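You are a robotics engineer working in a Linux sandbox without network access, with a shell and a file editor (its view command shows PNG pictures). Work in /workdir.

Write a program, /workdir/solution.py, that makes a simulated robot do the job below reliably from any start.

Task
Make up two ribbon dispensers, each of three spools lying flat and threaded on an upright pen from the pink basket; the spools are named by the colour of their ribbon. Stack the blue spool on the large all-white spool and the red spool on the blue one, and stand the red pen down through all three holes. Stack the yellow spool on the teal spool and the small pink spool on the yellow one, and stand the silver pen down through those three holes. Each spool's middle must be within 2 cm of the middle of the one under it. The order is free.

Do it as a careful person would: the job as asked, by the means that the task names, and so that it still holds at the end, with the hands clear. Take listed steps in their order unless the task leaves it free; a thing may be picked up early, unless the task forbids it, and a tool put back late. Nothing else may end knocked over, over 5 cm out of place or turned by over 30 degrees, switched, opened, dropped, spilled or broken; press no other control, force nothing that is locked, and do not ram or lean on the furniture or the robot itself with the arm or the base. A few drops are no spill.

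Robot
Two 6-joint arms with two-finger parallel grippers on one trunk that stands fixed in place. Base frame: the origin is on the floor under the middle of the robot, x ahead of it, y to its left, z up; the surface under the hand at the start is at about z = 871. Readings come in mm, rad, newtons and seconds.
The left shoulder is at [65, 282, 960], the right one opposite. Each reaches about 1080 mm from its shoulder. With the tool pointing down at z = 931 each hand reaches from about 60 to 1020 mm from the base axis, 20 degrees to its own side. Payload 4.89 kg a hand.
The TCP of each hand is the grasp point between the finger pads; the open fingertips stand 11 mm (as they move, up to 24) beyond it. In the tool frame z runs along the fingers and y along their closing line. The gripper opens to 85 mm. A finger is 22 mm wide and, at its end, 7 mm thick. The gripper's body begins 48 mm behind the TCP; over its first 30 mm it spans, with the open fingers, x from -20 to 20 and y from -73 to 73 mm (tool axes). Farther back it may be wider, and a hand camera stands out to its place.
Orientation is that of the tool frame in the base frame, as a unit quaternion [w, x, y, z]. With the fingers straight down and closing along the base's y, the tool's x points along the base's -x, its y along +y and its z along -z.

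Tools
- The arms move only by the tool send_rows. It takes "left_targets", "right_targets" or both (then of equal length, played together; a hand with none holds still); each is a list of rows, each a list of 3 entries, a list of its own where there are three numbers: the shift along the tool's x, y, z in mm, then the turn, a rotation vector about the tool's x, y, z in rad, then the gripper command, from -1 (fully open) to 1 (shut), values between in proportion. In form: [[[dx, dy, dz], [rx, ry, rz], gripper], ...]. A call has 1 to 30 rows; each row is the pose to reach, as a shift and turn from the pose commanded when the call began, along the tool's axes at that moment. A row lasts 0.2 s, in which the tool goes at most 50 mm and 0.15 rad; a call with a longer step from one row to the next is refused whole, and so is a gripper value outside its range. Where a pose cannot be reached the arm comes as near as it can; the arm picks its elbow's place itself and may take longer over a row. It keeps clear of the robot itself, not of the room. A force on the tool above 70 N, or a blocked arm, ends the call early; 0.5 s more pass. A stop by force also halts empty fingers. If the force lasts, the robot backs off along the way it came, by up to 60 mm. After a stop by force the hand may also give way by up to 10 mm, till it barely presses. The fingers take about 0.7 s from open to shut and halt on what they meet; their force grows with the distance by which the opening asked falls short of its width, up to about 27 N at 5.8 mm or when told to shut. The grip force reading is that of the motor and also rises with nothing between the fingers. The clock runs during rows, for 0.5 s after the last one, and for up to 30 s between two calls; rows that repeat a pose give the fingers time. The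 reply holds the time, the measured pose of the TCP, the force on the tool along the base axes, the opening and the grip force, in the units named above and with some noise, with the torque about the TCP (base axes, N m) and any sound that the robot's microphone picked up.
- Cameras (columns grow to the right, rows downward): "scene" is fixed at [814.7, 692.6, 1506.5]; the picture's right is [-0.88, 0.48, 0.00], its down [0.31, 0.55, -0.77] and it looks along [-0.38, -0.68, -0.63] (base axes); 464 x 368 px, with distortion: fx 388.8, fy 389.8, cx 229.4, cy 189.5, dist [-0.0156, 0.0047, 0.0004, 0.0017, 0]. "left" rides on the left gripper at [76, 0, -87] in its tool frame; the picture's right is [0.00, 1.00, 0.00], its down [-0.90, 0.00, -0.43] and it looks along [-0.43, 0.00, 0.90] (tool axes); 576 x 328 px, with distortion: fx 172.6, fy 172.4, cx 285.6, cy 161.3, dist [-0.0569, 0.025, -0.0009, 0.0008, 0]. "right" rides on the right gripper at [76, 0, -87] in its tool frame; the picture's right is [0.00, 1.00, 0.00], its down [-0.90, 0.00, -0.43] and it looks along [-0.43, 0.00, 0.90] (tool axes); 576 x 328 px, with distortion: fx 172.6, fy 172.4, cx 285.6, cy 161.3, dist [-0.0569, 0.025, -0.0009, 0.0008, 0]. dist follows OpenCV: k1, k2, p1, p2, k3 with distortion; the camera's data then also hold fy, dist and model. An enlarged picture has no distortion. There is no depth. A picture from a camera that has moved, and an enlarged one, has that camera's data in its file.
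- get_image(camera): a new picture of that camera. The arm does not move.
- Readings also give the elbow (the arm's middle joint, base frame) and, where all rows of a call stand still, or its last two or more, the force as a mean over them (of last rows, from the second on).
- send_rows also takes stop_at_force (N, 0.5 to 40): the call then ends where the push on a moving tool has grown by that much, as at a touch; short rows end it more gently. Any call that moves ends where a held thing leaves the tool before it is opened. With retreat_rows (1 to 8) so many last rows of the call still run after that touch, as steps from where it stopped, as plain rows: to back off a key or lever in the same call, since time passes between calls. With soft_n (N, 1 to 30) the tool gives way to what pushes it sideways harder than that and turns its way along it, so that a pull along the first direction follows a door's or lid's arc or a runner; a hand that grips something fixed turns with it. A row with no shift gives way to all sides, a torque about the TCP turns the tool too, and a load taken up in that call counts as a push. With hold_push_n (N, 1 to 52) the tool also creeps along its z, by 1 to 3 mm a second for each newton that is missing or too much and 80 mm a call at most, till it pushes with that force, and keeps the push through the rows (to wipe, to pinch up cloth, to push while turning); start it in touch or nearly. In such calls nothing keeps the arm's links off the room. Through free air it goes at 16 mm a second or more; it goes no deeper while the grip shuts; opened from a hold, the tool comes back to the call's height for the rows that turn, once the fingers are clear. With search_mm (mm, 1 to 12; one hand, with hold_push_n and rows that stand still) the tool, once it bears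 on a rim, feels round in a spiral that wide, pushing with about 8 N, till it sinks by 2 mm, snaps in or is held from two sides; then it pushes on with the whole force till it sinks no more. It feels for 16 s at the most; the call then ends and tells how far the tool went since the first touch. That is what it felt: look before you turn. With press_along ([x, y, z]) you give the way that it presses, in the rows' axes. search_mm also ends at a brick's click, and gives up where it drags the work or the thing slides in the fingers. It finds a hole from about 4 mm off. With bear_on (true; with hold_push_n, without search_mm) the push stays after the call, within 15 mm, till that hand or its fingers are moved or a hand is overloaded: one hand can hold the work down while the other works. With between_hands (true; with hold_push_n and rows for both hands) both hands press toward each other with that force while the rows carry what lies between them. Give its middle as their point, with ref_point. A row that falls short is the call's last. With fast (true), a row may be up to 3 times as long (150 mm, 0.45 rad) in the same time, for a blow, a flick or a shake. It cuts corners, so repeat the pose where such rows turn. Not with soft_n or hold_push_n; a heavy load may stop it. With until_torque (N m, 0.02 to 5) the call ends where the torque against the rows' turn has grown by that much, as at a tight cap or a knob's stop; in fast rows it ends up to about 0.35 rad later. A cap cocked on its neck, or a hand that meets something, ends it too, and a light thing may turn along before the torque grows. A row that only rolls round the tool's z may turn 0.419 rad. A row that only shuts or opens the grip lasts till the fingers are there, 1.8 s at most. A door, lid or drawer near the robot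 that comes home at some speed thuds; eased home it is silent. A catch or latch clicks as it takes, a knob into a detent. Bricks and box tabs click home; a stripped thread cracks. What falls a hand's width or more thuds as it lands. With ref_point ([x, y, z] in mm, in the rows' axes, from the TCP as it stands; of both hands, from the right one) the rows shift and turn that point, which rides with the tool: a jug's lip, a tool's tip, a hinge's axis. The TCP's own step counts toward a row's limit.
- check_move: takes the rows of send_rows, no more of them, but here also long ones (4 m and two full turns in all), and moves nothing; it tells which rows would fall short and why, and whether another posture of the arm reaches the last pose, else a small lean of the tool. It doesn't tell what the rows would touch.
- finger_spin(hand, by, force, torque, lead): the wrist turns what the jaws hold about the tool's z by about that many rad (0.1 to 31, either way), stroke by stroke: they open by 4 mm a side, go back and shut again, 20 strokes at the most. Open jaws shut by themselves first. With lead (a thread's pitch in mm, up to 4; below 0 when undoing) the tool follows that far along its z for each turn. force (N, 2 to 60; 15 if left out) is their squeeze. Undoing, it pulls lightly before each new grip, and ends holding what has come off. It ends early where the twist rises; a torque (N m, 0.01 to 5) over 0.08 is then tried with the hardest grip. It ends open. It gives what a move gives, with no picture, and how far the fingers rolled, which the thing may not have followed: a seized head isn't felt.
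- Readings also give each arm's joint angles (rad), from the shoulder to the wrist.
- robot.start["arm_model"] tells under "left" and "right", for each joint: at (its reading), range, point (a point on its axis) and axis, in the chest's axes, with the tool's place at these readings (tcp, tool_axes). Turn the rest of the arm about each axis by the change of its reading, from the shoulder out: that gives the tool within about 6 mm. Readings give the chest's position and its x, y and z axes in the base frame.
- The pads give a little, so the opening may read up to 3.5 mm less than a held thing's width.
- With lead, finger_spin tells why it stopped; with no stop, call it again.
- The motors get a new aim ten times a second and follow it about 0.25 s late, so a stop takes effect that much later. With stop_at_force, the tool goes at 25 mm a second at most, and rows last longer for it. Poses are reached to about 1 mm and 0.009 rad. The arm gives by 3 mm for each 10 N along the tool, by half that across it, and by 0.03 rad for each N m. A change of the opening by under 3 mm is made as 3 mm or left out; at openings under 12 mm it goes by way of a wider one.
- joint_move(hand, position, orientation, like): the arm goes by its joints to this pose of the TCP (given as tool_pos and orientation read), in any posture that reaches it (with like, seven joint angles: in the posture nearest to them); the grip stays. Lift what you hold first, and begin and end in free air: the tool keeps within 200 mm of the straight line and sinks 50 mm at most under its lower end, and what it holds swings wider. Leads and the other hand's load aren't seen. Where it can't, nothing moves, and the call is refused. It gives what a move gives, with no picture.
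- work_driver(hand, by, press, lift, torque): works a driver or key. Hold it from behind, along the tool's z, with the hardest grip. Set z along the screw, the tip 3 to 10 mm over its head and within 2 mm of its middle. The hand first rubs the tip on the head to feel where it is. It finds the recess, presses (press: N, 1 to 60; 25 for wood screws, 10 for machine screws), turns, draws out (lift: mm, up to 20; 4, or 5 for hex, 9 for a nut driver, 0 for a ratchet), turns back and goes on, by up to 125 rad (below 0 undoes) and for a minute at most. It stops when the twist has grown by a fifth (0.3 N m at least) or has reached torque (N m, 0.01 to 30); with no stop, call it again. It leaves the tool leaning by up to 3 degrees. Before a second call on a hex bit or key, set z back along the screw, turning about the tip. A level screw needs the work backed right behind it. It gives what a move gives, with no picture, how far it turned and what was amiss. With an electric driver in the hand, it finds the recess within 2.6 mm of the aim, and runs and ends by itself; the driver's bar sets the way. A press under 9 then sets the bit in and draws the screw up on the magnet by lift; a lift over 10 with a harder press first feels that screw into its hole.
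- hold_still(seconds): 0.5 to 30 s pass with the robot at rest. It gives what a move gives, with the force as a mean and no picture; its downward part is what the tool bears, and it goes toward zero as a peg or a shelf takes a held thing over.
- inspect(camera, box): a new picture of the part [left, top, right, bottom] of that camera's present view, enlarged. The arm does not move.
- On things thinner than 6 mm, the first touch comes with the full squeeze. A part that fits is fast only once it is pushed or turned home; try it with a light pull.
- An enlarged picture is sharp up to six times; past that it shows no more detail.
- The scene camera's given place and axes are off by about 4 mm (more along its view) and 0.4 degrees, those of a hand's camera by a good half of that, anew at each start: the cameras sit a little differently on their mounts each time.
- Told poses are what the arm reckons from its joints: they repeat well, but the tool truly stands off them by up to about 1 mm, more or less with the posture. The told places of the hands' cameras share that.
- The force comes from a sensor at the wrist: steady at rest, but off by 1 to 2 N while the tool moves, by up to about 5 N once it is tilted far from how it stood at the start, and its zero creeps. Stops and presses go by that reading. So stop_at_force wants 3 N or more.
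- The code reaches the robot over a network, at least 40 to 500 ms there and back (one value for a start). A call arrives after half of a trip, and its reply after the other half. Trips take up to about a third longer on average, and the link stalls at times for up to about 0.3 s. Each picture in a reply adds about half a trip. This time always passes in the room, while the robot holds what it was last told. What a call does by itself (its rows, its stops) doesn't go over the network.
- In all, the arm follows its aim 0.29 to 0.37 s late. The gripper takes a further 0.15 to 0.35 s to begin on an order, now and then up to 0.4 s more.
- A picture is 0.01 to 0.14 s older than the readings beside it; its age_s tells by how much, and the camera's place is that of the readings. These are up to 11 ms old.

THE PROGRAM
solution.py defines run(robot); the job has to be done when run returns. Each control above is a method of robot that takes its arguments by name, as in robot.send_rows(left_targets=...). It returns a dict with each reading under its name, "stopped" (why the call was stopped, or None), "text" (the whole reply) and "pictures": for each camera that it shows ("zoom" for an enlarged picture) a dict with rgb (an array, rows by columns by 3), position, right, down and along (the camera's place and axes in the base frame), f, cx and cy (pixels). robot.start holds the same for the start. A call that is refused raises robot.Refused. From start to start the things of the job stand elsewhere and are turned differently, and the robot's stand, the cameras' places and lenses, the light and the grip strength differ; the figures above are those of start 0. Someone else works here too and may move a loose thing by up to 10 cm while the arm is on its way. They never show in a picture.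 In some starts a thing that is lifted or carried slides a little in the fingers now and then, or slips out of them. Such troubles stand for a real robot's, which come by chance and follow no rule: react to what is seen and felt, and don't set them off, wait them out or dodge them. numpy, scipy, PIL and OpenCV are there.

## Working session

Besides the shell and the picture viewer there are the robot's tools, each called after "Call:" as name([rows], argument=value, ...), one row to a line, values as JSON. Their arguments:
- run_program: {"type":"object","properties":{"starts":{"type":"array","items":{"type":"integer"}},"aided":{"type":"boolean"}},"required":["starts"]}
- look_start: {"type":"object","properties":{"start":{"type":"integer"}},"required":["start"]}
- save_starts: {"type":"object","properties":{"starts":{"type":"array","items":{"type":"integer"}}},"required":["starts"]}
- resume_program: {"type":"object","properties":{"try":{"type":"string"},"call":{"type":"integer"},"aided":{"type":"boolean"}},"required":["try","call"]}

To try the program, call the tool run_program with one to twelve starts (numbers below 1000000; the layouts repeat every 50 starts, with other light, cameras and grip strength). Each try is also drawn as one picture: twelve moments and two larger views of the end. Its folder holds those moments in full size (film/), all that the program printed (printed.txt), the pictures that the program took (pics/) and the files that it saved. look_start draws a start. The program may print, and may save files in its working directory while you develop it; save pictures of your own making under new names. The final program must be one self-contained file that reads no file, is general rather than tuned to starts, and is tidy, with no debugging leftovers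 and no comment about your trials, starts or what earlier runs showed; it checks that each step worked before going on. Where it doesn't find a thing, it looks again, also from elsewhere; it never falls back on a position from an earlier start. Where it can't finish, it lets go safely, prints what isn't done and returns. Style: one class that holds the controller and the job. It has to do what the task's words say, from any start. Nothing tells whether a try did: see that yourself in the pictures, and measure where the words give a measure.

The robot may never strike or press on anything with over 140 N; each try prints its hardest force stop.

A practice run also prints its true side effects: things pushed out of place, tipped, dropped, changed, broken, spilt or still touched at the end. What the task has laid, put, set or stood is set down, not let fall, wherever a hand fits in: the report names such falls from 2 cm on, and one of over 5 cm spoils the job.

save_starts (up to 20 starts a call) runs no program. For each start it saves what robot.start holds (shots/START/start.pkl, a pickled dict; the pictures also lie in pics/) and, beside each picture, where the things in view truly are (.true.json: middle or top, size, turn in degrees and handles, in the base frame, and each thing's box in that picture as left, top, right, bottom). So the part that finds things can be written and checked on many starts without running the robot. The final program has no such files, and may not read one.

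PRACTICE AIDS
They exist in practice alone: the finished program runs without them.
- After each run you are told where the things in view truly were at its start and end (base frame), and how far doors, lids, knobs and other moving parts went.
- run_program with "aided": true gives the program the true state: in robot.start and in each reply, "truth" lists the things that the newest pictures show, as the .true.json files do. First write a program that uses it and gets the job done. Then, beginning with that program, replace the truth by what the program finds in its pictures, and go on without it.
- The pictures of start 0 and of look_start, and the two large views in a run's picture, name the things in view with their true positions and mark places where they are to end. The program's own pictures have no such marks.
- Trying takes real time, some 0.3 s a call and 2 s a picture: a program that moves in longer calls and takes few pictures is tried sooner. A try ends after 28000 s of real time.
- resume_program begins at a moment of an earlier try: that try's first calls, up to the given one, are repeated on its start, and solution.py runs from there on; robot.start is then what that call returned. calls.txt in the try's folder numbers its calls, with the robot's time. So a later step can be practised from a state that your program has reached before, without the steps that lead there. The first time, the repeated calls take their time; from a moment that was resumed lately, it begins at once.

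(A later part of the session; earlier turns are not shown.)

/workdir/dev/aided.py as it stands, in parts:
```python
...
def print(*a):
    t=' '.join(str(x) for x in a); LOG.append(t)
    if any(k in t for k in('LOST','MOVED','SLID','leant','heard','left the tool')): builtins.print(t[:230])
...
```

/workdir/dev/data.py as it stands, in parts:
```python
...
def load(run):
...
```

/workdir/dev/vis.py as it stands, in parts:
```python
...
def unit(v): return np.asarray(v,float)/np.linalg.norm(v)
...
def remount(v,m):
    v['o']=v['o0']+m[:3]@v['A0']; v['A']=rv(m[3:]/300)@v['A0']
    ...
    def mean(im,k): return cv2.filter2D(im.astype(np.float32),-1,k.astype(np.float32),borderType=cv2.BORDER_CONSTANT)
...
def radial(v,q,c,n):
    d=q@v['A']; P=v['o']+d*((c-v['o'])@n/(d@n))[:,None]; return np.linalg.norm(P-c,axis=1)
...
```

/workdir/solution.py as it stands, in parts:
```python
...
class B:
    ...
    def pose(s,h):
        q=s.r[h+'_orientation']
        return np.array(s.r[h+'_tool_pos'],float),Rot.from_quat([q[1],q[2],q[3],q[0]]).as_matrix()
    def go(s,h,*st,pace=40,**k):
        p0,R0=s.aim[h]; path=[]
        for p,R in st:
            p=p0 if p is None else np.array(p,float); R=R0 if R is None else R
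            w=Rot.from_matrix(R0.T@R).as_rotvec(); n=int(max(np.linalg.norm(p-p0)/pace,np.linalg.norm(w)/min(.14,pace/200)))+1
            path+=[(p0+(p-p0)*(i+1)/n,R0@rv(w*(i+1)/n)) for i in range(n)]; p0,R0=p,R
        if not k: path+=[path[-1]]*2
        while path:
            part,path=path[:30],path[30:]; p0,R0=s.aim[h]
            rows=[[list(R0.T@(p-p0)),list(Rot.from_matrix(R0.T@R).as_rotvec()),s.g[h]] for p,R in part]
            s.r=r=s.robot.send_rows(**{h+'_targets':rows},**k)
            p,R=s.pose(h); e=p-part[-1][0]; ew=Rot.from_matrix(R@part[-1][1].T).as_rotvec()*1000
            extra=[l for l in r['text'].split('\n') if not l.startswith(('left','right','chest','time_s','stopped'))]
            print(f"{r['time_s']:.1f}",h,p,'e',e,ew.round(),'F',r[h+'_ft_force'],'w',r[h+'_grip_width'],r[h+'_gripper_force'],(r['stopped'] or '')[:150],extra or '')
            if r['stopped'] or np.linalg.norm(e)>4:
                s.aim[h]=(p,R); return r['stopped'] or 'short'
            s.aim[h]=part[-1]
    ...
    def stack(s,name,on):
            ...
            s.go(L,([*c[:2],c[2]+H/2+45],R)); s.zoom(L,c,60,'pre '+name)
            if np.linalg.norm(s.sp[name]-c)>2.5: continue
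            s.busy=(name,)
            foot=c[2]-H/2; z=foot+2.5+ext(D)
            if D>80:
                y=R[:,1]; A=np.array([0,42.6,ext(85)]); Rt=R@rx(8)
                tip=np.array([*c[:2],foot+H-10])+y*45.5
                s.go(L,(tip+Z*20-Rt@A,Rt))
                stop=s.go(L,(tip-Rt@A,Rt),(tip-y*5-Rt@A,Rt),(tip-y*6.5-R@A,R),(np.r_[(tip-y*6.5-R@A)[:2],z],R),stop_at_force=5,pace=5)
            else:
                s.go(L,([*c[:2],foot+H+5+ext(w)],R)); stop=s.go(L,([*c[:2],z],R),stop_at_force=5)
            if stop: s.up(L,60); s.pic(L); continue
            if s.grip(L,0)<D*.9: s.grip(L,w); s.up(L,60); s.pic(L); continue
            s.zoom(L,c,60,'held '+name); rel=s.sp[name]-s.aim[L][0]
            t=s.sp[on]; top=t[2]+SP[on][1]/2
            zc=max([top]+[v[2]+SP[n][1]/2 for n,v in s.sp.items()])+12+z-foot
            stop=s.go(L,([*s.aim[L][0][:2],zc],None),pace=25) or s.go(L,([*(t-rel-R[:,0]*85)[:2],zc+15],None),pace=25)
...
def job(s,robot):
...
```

```bash
cd /workdir && cut -c1-200 runs/009_start5/log.txt | tail -n +121; cat dev/clear.py
```

```text
215.8 right [ 794.7 -279.9 1027.2] e [-0.37  0.18  2.88] [0. 0. 1.] F [0.4, 0.6, 0.9] w 21.7 0.0  
217.9 right grip 0 -> 8.7 20.9 F [0.6, 0.4, 0.7] 
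221.9 right [ 755.4 -246.9 1025.5] e [-0.71 -0.05  2.75] [-6.  1. -0.] F [1.2, 0.1, 1.0] w 8.7 20.6  
223.3 right grip 25 -> 24.5 0.1 F [1.3, -0.6, 0.8] 
224.6 right [ 742.8 -236.5 1061.2] e [-0.51 -0.32  2.09] [ 1. -7. -0.] F [1.1, 0.1, 0.6] w 24.5 0.0  
   CHANGED 224.6 ('red pen', 'silver pen') red pen [ 782. -281.  947.] -> [ 770. -269.  945.] tilt 24
227.3 right [ 713.4 -265.4 1131.1] e [-0.26  0.15  2.89] [ 0. -4.  5.] F [1.1, 0.9, 0.6] w 24.5 0.1  
230.1 right [ 763.6 -236.  1130.8] e [-0.41  0.48  2.59] [-6. -2.  2.] F [0.4, -0.3, 1.1] w 24.5 0.1  
233.7 right [ 529.2 -289.8 1232.3] e [-0.8  0.2  2.3] [-1. -2.  3.] F [1.1, 0.1, 0.6] w 24.5 0.0  
pen [ 770. -269.  945.] [0.12 0.44 0.89] 45.31005679982603
237.5 left [ 752.7 -197.7 1019.6] e [-0.1  -0.87  1.55] [-4. -1. -2.] F [-0.1, 0.0, 2.5] w 35.6 0.0  
240.6 left [ 771.3 -237.4  997.3] e [-0.57 -0.11  1.59] [-4. -1. -2.] F [-0.2, 0.4, 1.6] w 35.6 0.1  
242.1 left grip 0 -> 8.7 21.1 F [0.0, 0.0, 1.9] 
245.9 left [ 748.7 -272.4 1096.8] e [-0.2  -0.04  1.52] [-5.  6. -1.] F [0.1, -0.7, 1.5] w 8.4 21.2  
   CHANGED 245.9 ('red pen', 'silver pen') red pen [ 770. -269.  945.] -> [ 759. -285. 1039.] tilt 6
rel [35.47 -0.61 46.58]
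251.4 left [ 723.1  193.2 1102.3] e [ 0.63 -0.03  0.32] [-1.  4.  1.] F [0.1, -1.7, 2.7] w 8.4 21.5  
   CHANGED 251.4 ('red pen', 'silver pen') red pen [ 759. -285. 1039.] -> [ 730.  190. 1043.] tilt 2
255.6 right [ 671.   100.3 1195.3] e [-1.18  0.42  1.63] [-5. -2. -2.] F [1.7, 1.3, 0.5] w 24.5 0.0  
rel red pen [ 2.09 -0.32  0.73]
257.5 left [ 723.6  192.9 1102. ] e [ 0.13 -0.33  0.02] [-1.  4.  1.] F [-0.4, -1.1, 2.1] w 8.4 21.0  
262.5 left [ 723.4  192.8 1005.9] e [-0.07 -0.43  5.92] [-1.  4.  1.] F [0.5, -1.2, 3.3] w 8.4 21.3 stopped in row 3 (left hand): the force on the tool changed by as much as was asked; the commanded p
   CHANGED 262.5 ('red pen', 'silver pen') red pen [ 729.  190. 1042.] -> [730. 190. 946.] tilt 2
264.2 left grip 35 -> 35.3 0.1 F [0.2, -0.9, 2.4] 
266.2 left [ 683.1  207.1 1048.1] e [-0.12  0.45 -0.16] [0. 0. 0.] F [0.1, -0.8, 1.8] w 35.3 0.1  
268.3 left [ 682.4  207.1 1118. ] e [-0.82  0.45 -0.26] [0. 0. 0.] F [-0.1, -1.1, 1.6] w 34.7 0.1  
pen end [728. 190. 946.] [730. 190. 948.]
271.3 right [ 537.7 -199.  1212.5] e [-2.3  1.   2.5] [-7.  1.  2.] F [1.1, 1.2, 0.6] w 24.5 0.2  
import sys; sys.path.insert(0,'/workdir/dev')
from kin import *
def ext(w): return 11+np.sqrt(57.15**2-(w/2-5.7)**2)-43.7
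def boxpts(x0,x1,y0,y1,z0,z1,st=5):
    g=lambda a,b: np.linspace(a,b,max(2,int(abs(b-a)/st)+1))
    return np.stack(np.meshgrid(g(x0,x1),g(y0,y1),g(z0,z1)),-1).reshape(-1,3)
def gripper(w):
    e=ext(w);h=w/2;parts={'pad':[],'hand':[]}
    for s in(1,-1):
        parts['pad'].append(boxpts(-11,11,s*h,s*(h+7),e,e-38,3)); parts['pad'].append(boxpts(-9,9,s*(h+7),s*(h+14),e-6,e-38,3))
        a=np.array([h+33,e-43]);b=np.array([63+w*.11,-62-w*.33])
        for t in np.linspace(0,1,10):
            y,z=a+(b-a)*t; parts['hand'].append(boxpts(-19,19,0,s*y,z,z-2,8))
    parts['hand']+= [boxpts(-53,-30,-17,17,-84,-120,8),boxpts(65,100,-13,13,-84,-116,8),boxpts(-20,20,-45,45,-60,-102,8)]
    an=np.linspace(0,6.28,24)
    parts['hand'].append(np.array([[39*np.cos(a),39*np.sin(a),-z] for a in an for z in range(102,300,12)]))
    return {k:np.vstack(v) for k,v in parts.items()}
def sdbox(P,c,h):
    q=np.abs(P-c)-h; return np.linalg.norm(np.maximum(q,0),axis=1)+np.minimum(q.max(1),0)
def sdcyl(P,c,r,z1,z0=871):
    q=np.stack([np.linalg.norm(P[:,:2]-c,axis=1)-r,np.abs(P[:,2]-(z0+z1)/2)-(z1-z0)/2],1); return np.linalg.norm(np.maximum(q,0),axis=1)+np.minimum(q.max(1),0)
prof=np.array([[84,871],[86,940],[87,980],[84,990],[80,1000],[77,1010],[72,1017],[63,1024],[61,1030],[61,1042],[66,1042.1],[66,1058]])
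pp=np.vstack([np.linspace(prof[i],prof[i+1],12) for i in range(len(prof)-1)]+[np.linspace([66,1058],[0,1058],30)])
def sdjar(P):
    r=np.linalg.norm(P[:,:2]-[788,-285],axis=1); d=np.hypot(r[:,None]-pp[:,0],P[:,2:3]-pp[:,1]).min(1)
    return np.where((r<np.interp(P[:,2],prof[:,1],prof[:,0]))&(P[:,2]<1058),-d,d)
def sdbag(P):
    c=np.array([600,-513,1160]);h=np.array([75,138,51.]);k=(np.abs((P-c)/h)**2.6).sum(1)**(1/2.6)
    return (k-1)/k*np.linalg.norm(P-c,axis=1)*.85
def sdpile(P):
    return np.min([sdbox(P,np.array([(455+x1)/2,(y-620)/2,(z0+z1)/2]),np.array([(x1-455)/2,(y+620)/2,(z1-z0)/2])) for z0,z1,y,x1 in ((871,965,-372,735),(965,1010,-399,735),(1010,1036,-412,715),(1036,1055,-403,733),(1055,1095,-425,722),(1095,1113,-412,720))],0)
OBS={'jar':sdjar,'bag':sdbag,'pile':sdpile,'glue':lambda P:sdcyl(P,[572,-280],15,975),
 'basket':lambda P:sdbox(P,np.array([645,-290,900]),np.array([38,53,29])),'tin':lambda P:sdcyl(P,[680,-80],60,937),'bottle':lambda P:sdcyl(P,[790,-160],65,940)}
def clearance(p,R,w,off,q0=None):
    q,e=ik('right',p+off,R,q0); J=fk('right',q)[2]-off
    G=gripper(w); out={}
    ax4=(J[4]-J[3]);ax4/=np.linalg.norm(ax4); ax5=(J[5]-J[4]);ax5/=np.linalg.norm(ax5)
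    arm=np.vstack([np.linspace(J[2],J[3],20),np.linspace(J[3]-ax4*25,J[4],8),np.linspace(J[4]-ax5*25,J[5],8)])
    for k,f in OBS.items():
        out['pad-'+k]=f(G['pad']@R.T+p).min(); out['hand-'+k]=f(G['hand']@R.T+p).min(); out['arm-'+k]=f(arm).min()-45
    return out,q,e
def frame(d,gam,phi,flip=False):
    # tool z makes the angle gam with the pen's downward axis; phi is the azimuth of approach
    h=np.array([np.cos(np.radians(phi)),np.sin(np.radians(phi)),0]); 
    ax=np.cross([0,0,1],d); Q=Rot.from_rotvec(ax/np.linalg.norm(ax)*np.arccos(d[2])).as_matrix()
    R=Q@down(phi,gam)
    return R@rz(180) if flip else R
def dirv(t,a): t,a=np.radians([t,a]); return np.array([np.sin(t)*np.cos(a),np.sin(t)*np.sin(a),np.cos(t)])
PENS={'red':(np.array([682,-282,947.]),dirv(20,3),150),'silver':(np.array([681,-346,952.]),dirv(28,-53.7),170)}
if __name__=='__main__':
  for name,depth,s,gams,phis in (('silver',16,22,(40,55,65,75,85),(-20,-30,-40,-50,-60)),('red',5,20,(15,20,25,35,55,65,75,85,95),(3,-5,-12,-20))):
    c,d,L=PENS[name]
    for gam in gams:
      for phi in phis:
        R=frame(d,gam,phi); g=np.radians(gam); w=18
        n=R[:,2]-d*(R[:,2]@d); n/=np.linalg.norm(n)
        top=c+d*L/2
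        if name=='red':
            corner=top-d*s+n*depth; p=corner-R@[-11 if gam<90 else 11,0,ext(9)]
        else: p=top-d*s-R[:,2]*(ext(9)-depth)
        res=[clearance(p,R,w,np.array(o)) for o in ([0,-50,0],[100,50,0],[0,50,0])]
        m={k:min(r[0][k] for r in res) for k in res[0][0]}
        print(name,gam,phi,[(k,round(v)) for k,v in sorted(m.items(),key=lambda x:x[1])[:4]])
```

```bash
cd /workdir && cat > tmp/v10.py <<'E'
import sys; sys.path.insert(0,'dev')
from data import *; from vis import *
import glob,os,time
A=pickle.load(open('tmp/obs.pkl','rb')); M={}
def centre(v,E,c0):
    remount(v,np.zeros(6))
    x=least_squares(lambda x:np.r_[np.concatenate([radial(v,q,c0+x[:3],Z)-R-b for (q,R),b in zip(E,(x[3],0))]),x[3]*.3],np.zeros(4),loss='cauchy',f_scale=.3).x
    return v['A']@(c0+x[:3]-v['o'])
A={r:[[(v,i,centre(v,E,c0),c0) for v,i,E,c0 in X] for X in OT] for r,OT in A.items()}
for lat,rng in((.5,2),(.5,5),(.5,1e3),(.8,3),(.8,1e3),(.3,1e3),(.3,3)):
  EL=[];ER=[]
  for run,(O,test) in A.items():
    tops=np.zeros((6,3))
    for o in O: tops[o[1]]=o[3]
    def g(p):
        C=tops+np.c_[p[12:24].reshape(6,2),np.zeros(6)]; r=[]
        for v,i,q,_ in O:
            remount(v,p[:6] if v['cam']=='left' else p[6:12]); e=v['A']@(C[i]-v['o'])-q; u=unit(q); r.append(np.r_[(e-u*(e@u))/lat,e@u/rng])
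        r=np.array(r); return np.r_[(r/(1+(r*r).sum(1,keepdims=True)/9)**.4).ravel(),p[:12]/([2.5]*3+[1.3]*3+[2.5]*3+[1.3]*3)]
    p=least_squares(g,np.zeros(24)).x; r=g(p)[:-12].reshape(-1,4); et={'left':[],'right':[]}
    for v,i,q,c0 in test:
        remount(v,p[:6] if v['cam']=='left' else p[6:12]); d=q@v['A']; et[v['cam']].append(np.r_[(v['o']+d*(c0[2]-v['o'][2])/d[2]-c0)[:2],(v['o']+d-c0)[2]])
    if (lat,rng)==(.5,5): M[run]=p[:12]; print(run[4:].ljust(7),'L',p[:6].round(1),'R',p[6:12].round(1),'res',r.std(0)*[lat,lat,lat,rng],r[:,3].mean()*rng,'testL',np.mean(et['left'],0).round(1),'testR',np.mean(et['right'],0).round(1) if et['right'] else '')
    EL+=et['left']; ER+=et['right']
  print(lat,rng,'rms',np.sqrt(np.mean(np.square(EL),0)),np.sqrt(np.mean(np.square(ER),0)))
pickle.dump(M,open('tmp/mounts.pkl','wb'))
for n in range(30):
    S=pickle.load(open(f'shots/{n}/start.pkl','rb')); print(S['chest position'],S['left_tool_pos'],S['right_tool_pos'],list(S['pictures'])) if n%5==0 else 0
E
time python tmp/v10.py
```

```text
0.5 2 rms [0.53 0.54 0.44] [0.81 1.73 2.17]
start10 L [ 0.9 -0.2 -1.8  0.6 -0.2 -0.7] R [ 1.6  0.6 -2.2  0.9  0.8  0.8] res [0.27 0.13 0.07 1.27] -0.013854695760241429 testL [-0.3 -0.6  0.2] testR [-1.1 -0.2  2.2]
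start11 L [ 1.9 -0.  -2.3  0.4 -0.  -0.2] R [-2.3  0.7  3.5  0.6 -0.   0.4] res [0.18 0.1  0.05 1.23] -0.249479583981859 testL [-0.2 -0.6 -0. ] testR [0.  0.3 0.4]
start12 L [-1.  -0.1  2.7 -0.2  0.7 -0.4] R [-1.9 -1.1  2.2  0.1 -0.8  0.3] res [0.12 0.14 0.04 1.57] 0.5294232086779248 testL [ 0.1 -0.1  0. ] testR [0.9 0.6 0.5]
start3  L [-1.  -0.6  1.3  0.1 -0.5 -0.6] R [ 2.5 -1.8  0.1  0.1 -0.7  1.4] res [0.09 0.14 0.04 1.3 ] 0.18270397025157095 testL [-1.   0.2  0. ] testR 
start4  L [ 0.4  0.5  0.2 -0.  -0.5  0.1] R [ 0.5 -1.  -0.   0.1  0.5 -0.2] res [0.11 0.11 0.03 1.04] 0.18994056653755403 testL [-0.2 -0.3 -0.2] testR [ 0.8 -0.3  2.2]
start5  L [ 0.2 -0.5 -2.7 -0.2 -0.2 -0.2] R [ 1.5  1.6  2.9 -0.4  1.1 -0.4] res [0.28 0.11 0.06 1.55] 0.6986107922127844 testL [-0.1 -0.2  0.1] testR [-0.6  0.6  1.9]
start7  L [ 0.4 -0.5 -1.1  0.  -0.3 -0.8] R [ 2.7 -0.9  3.3  0.  -0.9  0.7] res [0.17 0.18 0.06 1.65] 0.6905878709527209 testL [0.3 0.4 0.3] testR [-0.4  3.3  3.6]
start9  L [ 2.2 -0.9 -1.1  0.5 -0.1  0.1] R [-0.2 -0.1  4.2  0.1  0.5  0.4] res [0.12 0.15 0.05 1.08] 0.6319473847055519 testL [ 0.6  0.4 -0. ] testR [0.7 1.5 1.7]
0.5 5 rms [0.48 0.48 0.45] [0.77 1.51 2.2 ]
0.5 1000.0 rms [0.45 0.49 1.2 ] [1.02 1.03 2.37]
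0.8 3 rms [0.51 0.55 0.43] [0.77 1.67 2.18]
0.8 1000.0 rms [0.46 0.54 1.07] [0.83 0.94 2.37]
0.3 1000.0 rms [0.48 0.46 1.68] [1.53 1.34 2.4 ]
0.3 3 rms [0.51 0.45 0.46] [0.96 1.67 2.17]
[0.0, -0.0, 959.9] [616.1, 307.7, 1140.0] [513.3, -225.8, 1179.1] ['scene', 'right', 'left']
[-0.1, 0.2, 960.0] [520.8, 207.6, 1198.8] [513.8, -225.6, 1225.4] ['scene', 'right', 'left']
[0.1, 0.1, 960.0] [489.0, 273.4, 1169.3] [512.5, -226.6, 1205.0] ['scene', 'right', 'left']
[0.0, -0.1, 959.9] [481.4, 287.8, 1234.6] [530.5, -180.6, 1184.9] ['scene', 'right', 'left']
[-0.1, -0.2, 960.1] [499.8, 254.2, 1232.4] [458.5, -120.5, 1205.2] ['scene', 'right', 'left']
[-0.1, 0.2, 960.1] [529.1, 186.2, 1153.0] [509.0, -234.7, 1193.9] ['scene', 'right', 'left']
real	0m21.034s
user	0m20.749s
sys	0m0.192s
```

```bash
cd /workdir && cat > dev/main.py <<'E'
"""Make up two ribbon dispensers: three stacked spools each, with a pen stood through them.

The left hand stacks the spools and threads the pens. The right hand leans each pen out of its
corner of the basket towards the left hand, and lends its camera for a side view of the held pen.
Lengths are in mm and angles in degrees; a pose is a TCP position with a rotation matrix.
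"""
from itertools import permutations
from types import SimpleNamespace

import cv2
import numpy as np
from scipy.optimize import least_squares
from scipy.spatial.transform import Rotation

LEFT, RIGHT = 'left', 'right'
X, Y, Z = np.eye(3)
TABLE = 871.0

# The things of the job: spools (diameter, height, colour of the face), pens (length), basket.
SPOOLS = {'teal': (72, 45, 'white'), 'yellow': (62, 20, 'yellow'), 'pink': (48, 24, 'white'),
          'white': (76, 50, 'white'), 'blue': (84, 20, 'blue'), 'red': (84, 14, 'red')}
PENS = {'silver pen': 170, 'red pen': 150}
DISPENSERS = {'silver pen': ('teal', 'yellow', 'pink'), 'red pen': ('white', 'blue', 'red')}
PEN_RADIUS = 3.8
PEN_STUB = 24  # what stands out of the left hand's grip
BASKET_FLOOR, BASKET_WAIST, BASKET_RIM = TABLE + 3, TABLE + 31, TABLE + 57
BASKET_CELLS = np.array([[x, y, 0] for x in (-17.5, 17.5) for y in (-34, 0, 34)])

# Colours as ranges of log(red / green) and log(green / blue), and a least log brightness.
COLOURS = {'white': (-0.1, 0.26, -0.05, 0.42, 3.9), 'yellow': (-0.1, 0.42, 0.55, 2, 3.4),
           'red': (0.45, 2, -0.15, 0.48, 3.4), 'blue': (-0.6, 0, -0.8, -0.09, 3.4),
           'basket': (0.15, 0.6, -0.05, 0.32, 3.4), 'red pen': (0.52, 2, -0.2, 0.45, 3.5),
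           'silver pen': (-0.15, 0.2, -0.15, 0.3, 3.9)}

# The robot: where a hand's camera sits in the tool frame, and where the arms are mounted.
EYE = np.array([75.7, 0, -86.7])
EYE_AXES = np.array([[0, 1, 0], [-0.902, 0, -0.432], [-0.432, 0, 0.902]])
EYE_PITCH = 25.6
ARM_BASE = {LEFT: np.array([60, 420, 960.0]), RIGHT: np.array([60, -420, 960.0])}
REST = {LEFT: np.array([480, 400, 1180.0]), RIGHT: np.array([410, -285, 1230.0])}
LEFT_APPROACH = -50  # the heading on which the left hand comes to the basket


def unit(v):
    return np.asarray(v, float) / np.linalg.norm(v)


def turn(axis, angle):
    return Rotation.from_rotvec(np.asarray(axis) * np.radians(angle)).as_matrix()


def angle_between(a, b):
    return np.degrees(np.arctan2(np.linalg.norm(np.cross(a, b)), a @ b))


def swing(a, b):
    """The least rotation that takes direction a to direction b."""
    axis = np.cross(a, b)
    return turn(axis / (np.linalg.norm(axis) + 1e-12), angle_between(a, b))


def heading(v):
    return np.degrees(np.arctan2(v[1], v[0]))


def leaning(tilt, towards):
    """The upward direction that is tilted towards a heading."""
    return turn(Z, towards) @ turn(Y, tilt) @ Z


def down(yaw=0.0, tilt=0.0):
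    """The tool pointing down and tilted towards the heading yaw, with its camera behind it."""
    return turn(Z, yaw) @ turn(Y, -tilt) @ np.diag([-1.0, 1, -1])


def apart(a, b):
    """The level distance between points."""
    return np.linalg.norm((np.asarray(a) - b)[..., :2], axis=-1)


def at_height(p, z):
    return np.array([p[0], p[1], z])


def square(half, step):
    """A grid of points round the origin in the plane z = 0."""
    ticks = np.arange(-int(half / step), int(half / step) + 1) * float(step)
    x, y = np.meshgrid(ticks, ticks)
    return np.dstack([x, y, 0 * x])


def fingertip(width):
    """How far the fingertips stand beyond the TCP at an opening."""
    return np.sqrt(57.15 ** 2 - (width / 2 - 5.7) ** 2) - 32.4


def hand_outline(width):
    """Points on the fingers, the camera and the gripper's body, in the tool frame."""
    half, tip = width / 2, fingertip(width)
    profile = np.array([[11, half, tip], [11, half + 7, tip], [10, half + 14, tip - 6],
                        [10, half + 15, tip - 22], [19, half + 35, tip - 41], [19, 74, -70],
                        [39, 30, -102], [39, 30, -200]])
    edge = np.vstack([np.linspace(a, b, 6) for a, b in zip(profile, profile[1:])])
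    boxes = [[x, y, -84] for x in (-53, 65, 82, 100) for y in (-16, 0, 16)]
    return np.vstack([edge * [x, y, 1] for x in (-1, 0, 1) for y in (-1, 1)] + [boxes])


def arm_shape(hand, p, R):
    """The arm's stretch (815 mm at most) at a pose, and points along its wrist."""
    side = 1 if hand == RIGHT else -1
    wrist = p - 242 * R[:, 2] - ARM_BASE[hand]
    plane = heading(wrist) - side * np.degrees(np.arcsin(134 / np.hypot(*wrist[:2])))
    inward = side * turn(Z, plane) @ Y
    knuckle = wrist + side * 100 * unit(np.cross(inward, R[:, 2]))
    forearm_end = knuckle - 127 * inward
    points = np.vstack([np.linspace(wrist, knuckle, 5), np.linspace(knuckle, forearm_end, 6)])
    return np.linalg.norm(forearm_end), points + ARM_BASE[hand]


def reachable(hand, p, R):
    roll = heading(turn(Z, -90 - heading(p - ARM_BASE[hand])) @ R[:, 1])
    return arm_shape(hand, p, R)[0] < 800 and abs(roll) < 140


def coloured(pixels, name):
    a0, a1, b0, b1, least = COLOURS[name]
    a, b = pixels[..., 0] - pixels[..., 1], pixels[..., 1] - pixels[..., 2]
    return (a > a0) & (a < a1) & (b > b0) & (b < b1) & (pixels.max(-1) > least)


def edge_tensor(image):
    """The colour gradient as its two double-angle components and its energy."""
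    gx, gy = cv2.Sobel(image, -1, 1, 0) / 8, cv2.Sobel(image, -1, 0, 1) / 8
    xx, yy = (gx * gx).sum(-1), (gy * gy).sum(-1)
    return xx - yy, 2 * (gx * gy).sum(-1), xx + yy


def correlate(image, kernel):
    return cv2.filter2D(image.astype(np.float32), -1, kernel.astype(np.float32),
                        borderType=cv2.BORDER_CONSTANT)


def project(view, points):
    q = (points - view.origin) @ view.axes.T
    depth = np.maximum(q[..., 2], 1e-3)
    x, y = q[..., 0] / depth, q[..., 1] / depth
    if view.distortion is not None:
        k1, k2, p1, p2 = view.distortion[:4]
        r = x * x + y * y
        k = 1 + k1 * r + k2 * r * r
        x, y = (x * k + 2 * p1 * x * y + p2 * (r + 2 * x * x),
                y * k + 2 * p2 * x * y + p1 * (r + 2 * y * y))
    return np.clip(np.stack([x, y], -1) * view.focal + view.middle, -9999, 9999)


def sample(view, points):
    """The log colours at a 2-D array of points, and which of them lie in the picture."""
    uv = project(view, points).astype(np.float32)
    inside = ((uv > 1) & (uv < np.array(view.image.shape[1::-1]) - 2)).all(-1)
    return cv2.remap(view.image, uv, None, cv2.INTER_LINEAR,
                     borderMode=cv2.BORDER_REPLICATE), inside


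class DispenserMaker:
    """The controller of the two arms, their cameras and the job."""

    def __init__(self, robot):
        self.robot = robot
        self.reading = robot.start
        self.lens = robot.start['pictures']
        self.aim = {hand: self.pose(hand) for hand in ARM_BASE}
        self.opening = {hand: 85.0 for hand in ARM_BASE}
        self.mount = {hand: np.zeros(6) for hand in ARM_BASE}  # each camera's shift and turn
        self.top = {}        # spool -> the middle of its upper face
        self.normal = {}     # spool -> the normal of that face
        self.places = []     # where the spools lay at first: bare table once they are gone
        self.basket = None   # its middle and its heading
        self.standing = {}   # pen -> its foot, once it stands in its stack
        self.fallen = {}     # pen -> where it left the hand
        self.bad_grasps = []

    # ---------------------------------------------------------------- moving

    def pose(self, hand):
        w, x, y, z = self.reading[hand + '_orientation']
        return (np.array(self.reading[hand + '_tool_pos'], float),
                Rotation.from_quat([x, y, z, w]).as_matrix())

    def send(self, hand, poses, **limits):
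        p0, R0 = self.aim[hand]
        command = float(np.clip(1 - self.opening[hand] / 42.5, -1, 1))
        rows = [[(R0.T @ (p - p0)).tolist(), Rotation.from_matrix(R0.T @ R).as_rotvec().tolist(),
                 command] for p, R in poses]
        self.reading = self.robot.send_rows(**{hand + '_targets': rows}, **limits)

    def move(self, hand, *poses, pace=40, touch=None):
        """Go through the poses, at pace mm a row; say whether the last one was reached."""
        p0, R0 = self.aim[hand]
        path = []
        for p, R in poses:
            twist = Rotation.from_matrix(R0.T @ R)
            rows = 1 + int(max(np.linalg.norm(p - p0) / pace,
                               twist.magnitude() / min(0.14, pace / 200)))
            path += [(p0 + (p - p0) * part, R0 @ (twist ** part).as_matrix())
                     for part in np.arange(1, rows + 1) / rows]
            p0, R0 = p, R
        limits = {'stop_at_force': touch} if touch else {}
        if not touch:
            path += path[-1:] * 2
        for first in range(0, len(path), 30):
            part = path[first:first + 30]
            self.send(hand, part, **limits)
            (p, R), (goal, goal_R) = self.pose(hand), part[-1]
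            if self.reading['stopped'] or np.linalg.norm(p - goal) > 8:
                self.aim[hand] = p, R
                return False
            half_way = (Rotation.from_matrix(goal_R.T @ R) ** 0.5).as_matrix()
            self.aim[hand] = (p + goal) / 2, goal_R @ half_way
        return True

    def must_move(self, hand, *poses, **options):
        if not self.move(hand, *poses, **options):
            raise RuntimeError(f'the {hand} hand was held up on its way')

    def shift(self, hand, by, **options):
        p, R = self.aim[hand]
        return self.move(hand, (p + by, R), **options)

    def back_out(self, hand, by):
        self.shift(hand, -by * self.aim[hand][1][:, 2], pace=15)

    def rise(self, hand):
        """Lift the hand clear of everything that stands among the spools."""
        tops = [top[2] for top in self.top.values()]
        tops += [TABLE + PENS[pen] for pen in self.standing]
        p, R = self.aim[hand]
        lowest = (hand_outline(self.opening[hand]) @ R[2]).min() + p[2]
        short = max(tops, default=TABLE + 100) + 50 - lowest
        if short > 3 and not self.shift(hand, short * Z):
            self.shift(hand, 30 * unit(at_height(ARM_BASE[hand] - p, 0)) + 20 * Z)

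    def rest(self, hand):
        if np.linalg.norm(self.aim[hand][0] - REST[hand]) > 20:
            self.rise(hand)
            self.must_move(hand, (REST[hand], down()))

    def grip(self, hand, opening):
        self.opening[hand] = opening
        self.send(hand, [self.aim[hand]])
        return self.width(hand)

    def width(self, hand):
        return self.reading[hand + '_grip_width']

    def holds(self, hand, width):
        """Whether the shut fingers have a thing of about this width between them."""
        return self.opening[hand] == 0 and 0.9 * width - 3 < self.width(hand) < width + 3

    def clearance(self, hand, p, R, width, beside=None):
        """The room between the arm and the spools and pens, but for the stack beside it."""
        if not reachable(hand, p, R):
            return -100
        things = [(foot + PENS[pen] * Z, 15) for pen, foot in self.standing.items()]
        for name, top in self.top.items():
            radius = SPOOLS[name][0] / 2
            if beside is None or apart(top, beside) > 20:
                things.append((top + radius * np.hypot(*self.normal[name][:2]) * Z, radius))
        room = 25
        for points, thick in ((hand_outline(width) @ R.T + p, 0), (arm_shape(hand, p, R)[1], 50)):
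            for top, radius in things:
                gaps = np.maximum(apart(points, top) - radius, points[:, 2] - top[2])
                room = min(room, gaps.min() - thick)
        return room

    def carry_height(self, a, b, radius):
        """The least height for the underside of a load that is carried from a to b."""
        way = np.linspace(a, b, 40)
        height = TABLE + 35
        things = [(foot + PENS[pen] * Z, 15) for pen, foot in self.standing.items()]
        things += [(top, SPOOLS[name][0] / 2) for name, top in self.top.items()]
        for top, size in things:
            gap = apart(way, top).min() - size - radius
            if gap < 75:
                height = max(height, top[2] + (12 if gap < 25 else -15))
        return height

    # ---------------------------------------------------------------- seeing

    def look(self, hand, at=None, half=None):
        """A view from the hand's camera; with at, enlarged on half mm to each side of it."""
        if at is None:
            picture = self.robot.get_image(camera=hand)['pictures'][hand]
        else:
            p, R = self.pose(hand)
            lens = self.lens[hand]
            x, y, depth = EYE_AXES @ (R.T @ (at - p) - EYE)
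            middle = np.array([lens['cx'], lens['cy']]) + lens['f'] * np.array([x, y]) / depth
            size = np.array(lens['rgb'].shape[1::-1])
            reach = lens['f'] * half / abs(depth)
            box = np.r_[np.clip(middle - reach, 0, size - 30), np.clip(middle + reach, 30, size)]
            picture = self.robot.inspect(camera=hand, box=box.astype(int).tolist())
            picture = picture['pictures']['zoom']
        axes = np.array([picture['right'], picture['down'], picture['along']], float)
        return SimpleNamespace(
            hand=hand, image=np.log(picture['rgb'].astype(np.float32) + 8), pen_maps={},
            origin=picture['position'] + self.mount[hand][:3] @ axes,
            axes=Rotation.from_rotvec(self.mount[hand][3:]).as_matrix() @ axes,
            focal=np.array([picture['f'], picture.get('fy') or picture['f']]),
            middle=np.array([picture['cx'], picture['cy']]) - 0.5, distortion=picture.get('dist'))

    def look_from(self, hand, at, towards, elevation, distance, half=None):
        """Go to where the camera sees a point from a direction, above the fingers, and look."""
        R = down(towards, 100 - elevation - EYE_PITCH)
        p = at + distance * leaning(90 - elevation, towards + 180) - R @ EYE
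        while arm_shape(hand, p, R)[0] > 790:
            p = p + 10 * unit(at_height(ARM_BASE[hand] - p, 0))
        self.rise(hand)
        self.must_move(hand, (p, R))
        return self.look(hand, at if half else None, half)

    @staticmethod
    def face_scores(view, name, grid, step):
        """For each point of a plane grid, how much it looks like the middle of the spool's face."""
        diameter, _, colour = SPOOLS[name]
        pixels, inside = sample(view, grid)
        cos2, sin2, energy = edge_tensor(cv2.GaussianBlur(pixels, (0, 0), 0.8))
        x, y, _ = square(diameter / 2 + 3 * step, step).transpose(2, 0, 1)
        r = np.hypot(x, y) + 1e-6

        def circle(radius, faint):
            ring = np.exp(-1.5 * ((r - radius) / step) ** 2)
            ring, weight = ring / ring.sum() / r ** 2, inside / (energy + faint ** 2)
            return np.clip(correlate(cos2 * weight, ring * (x * x - y * y))
                           + correlate(sin2 * weight, ring * 2 * x * y), 0, 1)

        band = (r > 0.15 * diameter + 2.5 * step) & (r < diameter / 2 - 2 * step)
        plain = inside & coloured(pixels, colour) & (energy < 0.04 ** 2)
        scores = (correlate(plain, band / band.sum()) * circle(0.15 * diameter, 0.05)
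                  * (0.3 + 0.7 * circle(diameter / 2, 0.012)))
        if colour == 'white':
            hole = r < 0.15 * diameter - 0.7 * step
            darker = correlate(pixels.max(-1), band / band.sum() - hole / hole.sum())
            scores *= np.clip(darker / 0.6, 0, 1)
        return scores

    @staticmethod
    def circle_edges(view, middle, normal, radius, window, least):
        """The rays to the strongest colour step near a circle, on each of 60 radii."""
        outward = np.array([leaning(90, a) for a in range(0, 360, 6)]) @ swing(Z, normal).T
        pixel = max(np.linalg.norm(middle - view.origin) / view.focal[0], 0.25)
        count = int(3 * window / pixel) + 5
        offsets = np.arange(-count, count + 1) * pixel / 3
        spokes = middle + outward[:, None] * (radius + offsets)[:, None]
        sideways = 0.7 * pixel * np.cross(outward, normal)[:, None]
        samples = [sample(view, spokes + k * sideways) for k in (-1, 0, 1)]
        colours = cv2.GaussianBlur(np.exp(sum(s[0] for s in samples) / 3), (9, 1), 1.5)
        steps = (colours[:, 6:] - colours[:, :-6]) / colours.mean(1, keepdims=True)
        steps = np.linalg.norm(steps, axis=-1)
        before, here, after, offsets = steps[:, :-2], steps[:, 1:-1], steps[:, 2:], offsets[4:-4]
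        peaks = here * ((here >= before) & (here > after))
        best = (np.minimum(peaks, 0.4 + 0.1 * peaks) * np.exp(-(offsets / window) ** 2)).argmax(1)
        spoke = np.flatnonzero(samples[1][1].all(1) & (peaks[np.arange(60), best] > least))
        a, b, c = (v[spoke, best[spoke]] for v in (before, here, after))
        radii = radius + offsets[best[spoke]] + (a - c) / (a - 2 * b + c) * pixel / 6
        return middle + outward[spoke] * radii[:, None] - view.origin

    def fit_face(self, view, name, middle, normal, tilt_free):
        """Fit the hole and the rim: the face's middle, its normal and the share of edge found."""
        radii = np.array([0.148, 0.496]) * SPOOLS[name][0]
        frame = swing(Z, normal)
        stiffness = np.array([0.01, 0.01, 0.01] + [0.03 if tilt_free else 100] * 2 + [0.5])

        def face(x):
            return middle + frame @ x[:3], frame @ unit([x[3] / 57, x[4] / 57, 1])

        def misses(x, rays):
            c, n = face(x)
            hits = [view.origin + r * ((c - view.origin) @ n / (r @ n))[:, None] for r in rays]
            return np.concatenate([np.linalg.norm(hit - c, axis=1) - radius
                                   for hit, radius in zip(hits, radii + [x[5], 0])])

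        x = np.zeros(6)
        for window in (3, 2, 1.5, 1):
            rays = [self.circle_edges(view, *face(x), radius, window, least)
                    for radius, least in zip(radii, (0.12, 0.035))]
            x = least_squares(lambda x: np.r_[misses(x, rays), x * stiffness], x,
                              loss='cauchy', f_scale=0.3, max_nfev=30).x
        allowed = max(0.5, 0.5 * np.linalg.norm(middle - view.origin) / view.focal[0])
        return (*face(x), (np.abs(misses(x, rays)) < allowed).sum() / 120)

    def spot(self, view, name, near, reach, normal=Z, tilt_free=False, depth=9):
        """The middle and normal of a spool's face within reach of near, in that plane; or None."""
        step = 1.0 if reach < 30 else 1.5
        grid = square(reach + SPOOLS[name][0] / 2 + 5, step) @ swing(Z, normal).T + near
        scores = self.face_scores(view, name, grid, step)
        scores[np.linalg.norm(grid - near, axis=-1) > reach] = 0
        for _ in range(3):
            if scores.max() < 0.2:
                break
            guess = grid[np.unravel_index(scores.argmax(), scores.shape)]
            middle, facing, share = self.fit_face(view, name, guess, normal, tilt_free)
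            if share > 0.62 and abs((middle - near) @ normal) < depth:
                return middle, facing
            scores[np.linalg.norm(grid - guess, axis=-1) < 20] = 0
        return None

    def note_spool(self, view, name, middle, normal):
        """Keep a sighting; a level spool's height is that of what it lies on."""
        if angle_between(normal, Z) < 3:
            normal = Z
            levels = [TABLE] + [top[2] for other, top in self.top.items() if other != name]
            level = min(levels, key=lambda z: abs(z + SPOOLS[name][1] - middle[2]) - 4 * (z == TABLE))
            height = level + SPOOLS[name][1]
            if abs(height - middle[2]) < 9:
                ray = middle - view.origin
                middle = view.origin + ray * (height - view.origin[2]) / ray[2]
        old = self.top.get(name)
        if old is not None and abs(old[2] - middle[2]) < 3 and apart(old, middle) > 40:
            for other, top in self.top.items():
                if apart(top, old) < 20 and top[2] < old[2] - 5:
                    self.top[other] = top + middle - old
        self.top[name], self.normal[name] = middle, normal

    def track(self, view, name, reach, tilt_free=False):
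        """Look for a spool about where it was, and keep what is seen."""
        found = self.spot(view, name, self.top[name], reach, self.normal[name], tilt_free)
        if found:
            self.note_spool(view, name, *found)
        return bool(found)

    def covering(self, name):
        """The spools that lie on this one."""
        top = self.top[name]
        return [other for other, above in self.top.items()
                if apart(above, top) < SPOOLS[name][0] / 2 + 10 and above[2] > top[2] + 5]

    def locate(self, name, near):
        """Look for a spool from one place after another, on the table and on the other spools."""
        near = at_height(near, TABLE + SPOOLS[name][1])
        for towards, elevation, distance in ((0, 80, 250), (-80, 70, 300), (80, 70, 300),
                                             (-30, 55, 380), (40, 75, 420)):
            view = self.look_from(LEFT, near, towards, elevation, distance)
            options = [(near, 0.8 * distance)]
            options += [(top + SPOOLS[name][1] * Z, 60)
                        for other, top in self.top.items() if other != name]
            for place, reach in options:
                found = self.spot(view, name, place, reach)
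                if found:
                    view = self.look(LEFT, found[0], 70)
                    found = self.spot(view, name, found[0], 12, tilt_free=True, depth=15)
                    if found:
                        self.note_spool(view, name, *found)
                        return
                    break
        raise RuntimeError(f'the {name} spool was not found')

    def survey(self):
        """Find the spools, and learn from them how the two cameras sit on their mounts."""
        self.rest(RIGHT)
        middle = np.array([700, 200, TABLE + 20])
        view = self.look_from(LEFT, middle, 0, 68, 380)
        for name, (_, height, _) in SPOOLS.items():
            found = self.spot(view, name, at_height(middle, TABLE + height), 340, depth=12)
            if found:
                self.top[name], self.normal[name] = at_height(found[0], TABLE + height), Z
        for name in SPOOLS:
            if name not in self.top:
                self.locate(name, middle)
        middle = np.mean(list(self.top.values()), 0)
        views = [self.look_from(LEFT, middle, *way, 310, 175)
                 for way in ((-80, 75), (0, 55), (80, 75))]
        self.rest(LEFT)
        middle = (2 * middle + min(self.top.values(), key=lambda top: top[1])) / 3
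        views += [self.look_from(RIGHT, middle, *way, 300, 160)
                  for way in ((-15, 60), (40, 45), (95, 60))]
        self.rest(RIGHT)
        self.calibrate(views)
        self.places = [at_height(top, TABLE) for top in self.top.values()]

    def calibrate(self, views):
        """Adjust both mounts and the spools' places till all sightings agree."""
        names = list(self.top)
        tops = np.array([self.top[name] for name in names])
        sightings = []
        for view in views:
            for index, name in enumerate(names):
                found = self.spot(view, name, tops[index], 15, depth=12)
                if found:
                    sightings.append((view, index, view.axes @ (found[0] - view.origin)))
        spread = np.array([2.5] * 3 + [0.0045] * 3)

        def unpack(x):
            return ({LEFT: x[:6] * spread, RIGHT: x[6:12] * spread},
                    tops + np.c_[x[12:].reshape(-1, 2), np.zeros(len(tops))])

        def misses(x):
            mounts, places = unpack(x)
            turns = {hand: Rotation.from_rotvec(m[3:]).as_matrix() for hand, m in mounts.items()}
            out = [x[:12], x[12:] / 30]
            for view, index, seen in sightings:
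                expected = view.axes @ (places[index] - view.origin) - mounts[view.hand][:3]
                miss = turns[view.hand] @ expected - seen
                miss = 2 * miss - 1.8 * unit(seen) * (miss @ unit(seen))  # range counts for little
                out.append(miss / (1 + miss @ miss / 9) ** 0.4)
            return np.concatenate(out)

        self.mount, places = unpack(least_squares(misses, np.zeros(12 + 2 * len(tops))).x)
        self.top = dict(zip(names, places))

    @staticmethod
    def spot_basket(view, near, reach):
        """The score, middle and heading of the best match with the basket's grid of walls."""
        grid = square(reach + 70, 1.5) + at_height(near, BASKET_RIM - 2)
        pixels, inside = sample(view, grid)
        light = pixels.mean(-1)
        ridges = np.clip(10 * (light - cv2.GaussianBlur(light, (0, 0), 3)), -1, 1) * inside
        pink = coloured(pixels, 'basket') & inside
        matches = []
        for yaw in range(-90, 90, 3):
            x, y, _ = np.abs(square(66, 1.5) @ turn(Z, yaw)).transpose(2, 0, 1)
            box = (x < 35) & (y < 50)
            walls = np.exp(-(np.min([x, abs(y - 17), abs(x - 36), abs(y - 51)], 0) / 1.8) ** 2)
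            walls = (walls - walls[box].mean()) * box
            scores = (correlate(ridges, walls / np.abs(walls).sum())
                      * correlate(pink, box / box.sum()) ** 2)
            best = np.unravel_index(scores.argmax(), scores.shape)
            matches.append((scores[best], grid[best], yaw))
        return max(matches, key=lambda match: match[0])

    @staticmethod
    def bar_profiles(view, pen, a, b, blur, count, radius=PEN_RADIUS):
        """How much a pen shows at count points of each line a-b, and how long each line looks."""
        if pen not in view.pen_maps:
            image = cv2.GaussianBlur(view.image, (0, 0), 0.9)
            cos2, sin2, energy = edge_tensor(2 * image - image.mean(-1, keepdims=True))
            weight = 1 / (energy + 0.07 ** 2)
            view.pen_maps[pen] = np.dstack([cos2 * weight, sin2 * weight,
                                            coloured(view.image, pen)]).astype(np.float32)
        scale = [view.focal[0] / np.maximum((end - view.origin) @ view.axes[2], 20)[:, None, None]
                 for end in (a, b)]
        maps = cv2.GaussianBlur(view.pen_maps[pen], (0, 0), blur * np.median(scale))
        start, end = project(view, a)[:, None], project(view, b)[:, None]
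        length = np.linalg.norm(end - start, axis=-1, keepdims=True) + 1e-6
        across = (end - start)[..., ::-1] * [1, -1] / length
        part = np.linspace(0, 1, count)[:, None]
        part = part / scale[1] / (part / scale[1] + (1 - part) / scale[0])
        line = (start + (end - start) * part).astype(np.float32)
        side = (across * radius * (scale[0] + (scale[1] - scale[0]) * part)).astype(np.float32)

        def read(uv):
            return np.concatenate([cv2.remap(maps, uv[i:i + 30000], None, cv2.INTER_LINEAR)
                                   for i in range(0, len(uv), 30000)])

        cos2, sin2 = across[..., 0] ** 2 - across[..., 1] ** 2, 2 * across.prod(-1)
        one, other = (np.maximum(0, m[..., 0] * cos2 + m[..., 1] * sin2)
                      for m in (read(line + side), read(line - side)))
        colour = (read(line + 0.4 * side)[..., 2] + read(line - 0.4 * side)[..., 2]) / 2
        return (colour * (np.minimum(one, other) / 2 + (one + other) / 4),
                (length / radius / (scale[0] + scale[1]))[:, 0, 0])

    def bar_scores(self, views, pen, a, b, blur=0.4, count=24):
        """How well each line a-b shows a pen in all the views; end-on views count for little."""
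        total = weights = 0
        for view in views:
            profiles, slender = self.bar_profiles(view, pen, a, b, blur, count)
            weight = np.clip(slender / 6, 0.1, 1)
            total, weights = total + weight * np.log(profiles.mean(1) + 0.02), weights + weight
        return np.exp(total / weights)

    def best_bar(self, views, pen, a, b):
        """Refine the best few of the lines a-b; give the winner's score and ends."""
        scores = self.bar_scores(views, pen, a, b, 1.0, 10)
        ends = []
        for _ in range(10):
            best = scores.argmax()
            ends.append([a[best], b[best]])
            scores[(np.linalg.norm(a - a[best], axis=1) < 5)
                   & (np.linalg.norm(b - b[best], axis=1) < 7)] = 0
        ends = np.array(ends)
        along = np.array([unit(end - start) for start, end in ends])[:, None, None]
        random = np.random.default_rng(0)
        for spread, blur in ((2, 0.8), (1.2, 0.6), (0.8, 0.4), (0.5, 0.4), (0.3, 0.4), (0.15, 0.4)):
            jitter = random.normal(0, spread, (len(ends), 200, 2, 3))
            jitter[:, 0] = 0
            lines = ends[:, None] + jitter - along * (jitter * along).sum(-1, keepdims=True)
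            scores = self.bar_scores(views, pen, lines[:, :, 0].reshape(-1, 3),
                                     lines[:, :, 1].reshape(-1, 3), blur).reshape(len(ends), -1)
            ends = lines[np.arange(len(ends)), scores.argmax(1)]
        return (scores.max(), *ends[scores.max(1).argmax()])

    def bar_near(self, views, pen, a, b, play_a, play_b):
        """The best line whose ends lie within so much of a and b."""
        frame = swing(Z, unit(b - a)).T
        starts = (square(play_a, 2.5) @ frame).reshape(-1, 1, 3) + a
        ends = (square(play_b, 2.5) @ frame).reshape(1, -1, 3) + b
        return self.best_bar(views, pen, (starts + 0 * ends).reshape(-1, 3),
                             (ends + 0 * starts).reshape(-1, 3))

    def sideways_error(self, hand, pen, a, b):
        """How far the pen a-b lies off along the hand's closing line; None if it isn't seen."""
        view = self.look(hand, (a + b) / 2, 60)
        shifts = np.arange(-8, 8.1, 0.25)[:, None] * self.aim[hand][1][:, 1]
        scores = self.bar_scores([view], pen, a + shifts, b + shifts, 0.6)
        return shifts[scores.argmax()] if scores.max() > 0.25 else None

    # ---------------------------------------------------------------- spools

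    def lies_on(self, name, base, play=3.0):
        gap = self.top[name] - self.top[base]
        return (np.hypot(*gap[:2]) < play and abs(gap[2] - SPOOLS[name][1]) < 4
                and angle_between(self.normal[name], Z) < 4)

    @staticmethod
    def spool_grasp(name, top, normal, yaw, tilt):
        """The pose that holds a spool by its sides, the fingertips just above its underside."""
        diameter, height, _ = SPOOLS[name]
        R = swing(Z, normal) @ down(yaw, tilt)
        depth = min(height - 2.5, 16) - 11 * np.sin(np.radians(abs(tilt)))
        return top - depth * normal - fingertip(diameter) * R[:, 2], R

    def best_yaw(self, name, top, normal, tilt, prefer):
        """The room that the hand has at a spool at its best yaw, and that yaw."""
        width = min(SPOOLS[name][0] + 16, 92)
        options = []
        for yaw in range(-110, 101, 10):
            p, R = self.spool_grasp(name, top, normal, yaw, tilt)
            room = min(self.clearance(LEFT, p + rise * Z, R, width, top) for rise in (0, 60))
            room = min(room, 10 * ((hand_outline(width) @ R[2]).min() + p[2] - TABLE - 1))
            room -= sum(15 for place, bad in self.bad_grasps
                        if apart(place, top) < 15 and abs((yaw - bad + 90) % 180 - 90) < 25)
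            options.append((min(room, 14) - 0.02 * abs(yaw - prefer), yaw))
        return max(options)

    def plan_transfer(self, name, goal):
        """The tool's tilt, and its yaws at the spool and at the goal for its face."""
        plans = []
        for tilt in (0, 14, 28):
            room, yaw = self.best_yaw(name, self.top[name], self.normal[name], tilt, -10)
            room_there, yaw_there = self.best_yaw(name, goal, Z, tilt, yaw)
            plans.append((min(room, room_there) - 0.3 * tilt, tilt, yaw, yaw_there))
        room, *plan = max(plans)
        if room < -50:
            raise RuntimeError(f'the {name} spool or its place is out of reach')
        return plan

    def pick_spool(self, name, goal):
        """Take hold of a spool; give the yaw for its goal, or None if it isn't held."""
        diameter, height, _ = SPOOLS[name]
        before = dict(self.top)
        tilt, yaw, goal_yaw = self.plan_transfer(name, goal)
        normal = self.normal[name]
        p, R = self.spool_grasp(name, self.top[name], normal, yaw, tilt)
        self.rise(LEFT)
        self.opening[LEFT] = min(diameter + 16, 85)
        ceiling = max(self.aim[LEFT][0][2], p[2] + 90)
        over = at_height(p, min(ceiling, 1030 + 90 * bool(self.standing)))
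        self.must_move(LEFT, (over, R))
        view = self.look(LEFT)
        for other in SPOOLS:
            if not self.covering(other):
                self.track(view, other, 125)
        if max(apart(before[other], self.top[other]) for other in SPOOLS) > 6:
            return None
        if not self.move(LEFT, (p + 45 * normal, R), touch=8):
            return None
        if not self.track(self.look(LEFT, self.top[name], 60), name, 12, tilt_free=True):
            self.locate(name, self.top[name])
            return None
        top, normal = self.top[name], self.normal[name]
        p, R = self.spool_grasp(name, top, normal, yaw, tilt)
        if diameter < 80:
            way = [(p + 22 * normal, R), (p, R)]
        else:
            way = self.hook_in(p, R, top, normal)
        if not (self.move(LEFT, way[0], touch=8) and self.move(LEFT, *way[1:], pace=6, touch=5)):
            self.bad_grasps.append((top, yaw))
            self.shift(LEFT, 40 * normal, pace=15)
            return None
        self.grip(LEFT, 0)
        if not self.holds(LEFT, diameter):
            self.bad_grasps.append((top, yaw))
            self.let_go(name)
            return None
        return goal_yaw

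    @staticmethod
    def hook_in(p, R, top, normal):
        """The way onto a spool as wide as the opening: one finger first, which nudges the spool
        along till the other one has room."""
        side = R[:, 1]
        finger = np.array([0, 42.6, fingertip(85)])
        rolled = R @ turn(X, 8)
        corner = p + R @ finger - 11 * abs(R[:, 0] @ normal) * normal
        raised = ((top - corner) @ normal - 10) * normal
        tip = p + R @ finger + raised + 2.6 * side
        return [(tip + 16 * normal - rolled @ finger, rolled), (tip - rolled @ finger, rolled),
                (tip - 4 * side - rolled @ finger, rolled), (p + raised - 2.8 * side, R),
                (p - 2.8 * side, R)]

    def let_go(self, name):
        self.grip(LEFT, min(SPOOLS[name][0] + 16, 85))
        self.shift(LEFT, 50 * Z, pace=12)

    def put_spool(self, name, base, goal, yaw):
        """Carry the held spool to its goal, which follows base if there is one, and set it down.
        Say whether it got there."""
        diameter, height, _ = SPOOLS[name]
        source = self.top.pop(name)
        p, R = self.aim[LEFT]
        face = R.T @ (source - p - R[:, 1] * ((source - p) @ R[:, 1]))
        facing = R.T @ self.normal[name]
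        wanted = down(yaw, np.degrees(np.arctan2(-facing[0], -facing[2])))

        def pose_for(top):
            level = swing(wanted @ facing, Z) @ wanted
            return top - level @ face, level

        try:
            sides = [goal - (diameter / 2 + 45) * turn(Z, a) @ unit(at_height(wanted[:, 0], 0))
                     for a in (0, -45, 45, -90, 90)]
            pause = min(sides, key=lambda side: apart(side, source) + 1000 * (
                not reachable(LEFT, *pose_for(side + 40 * Z))))
            high = height + max(self.carry_height(source, pause, diameter / 2),
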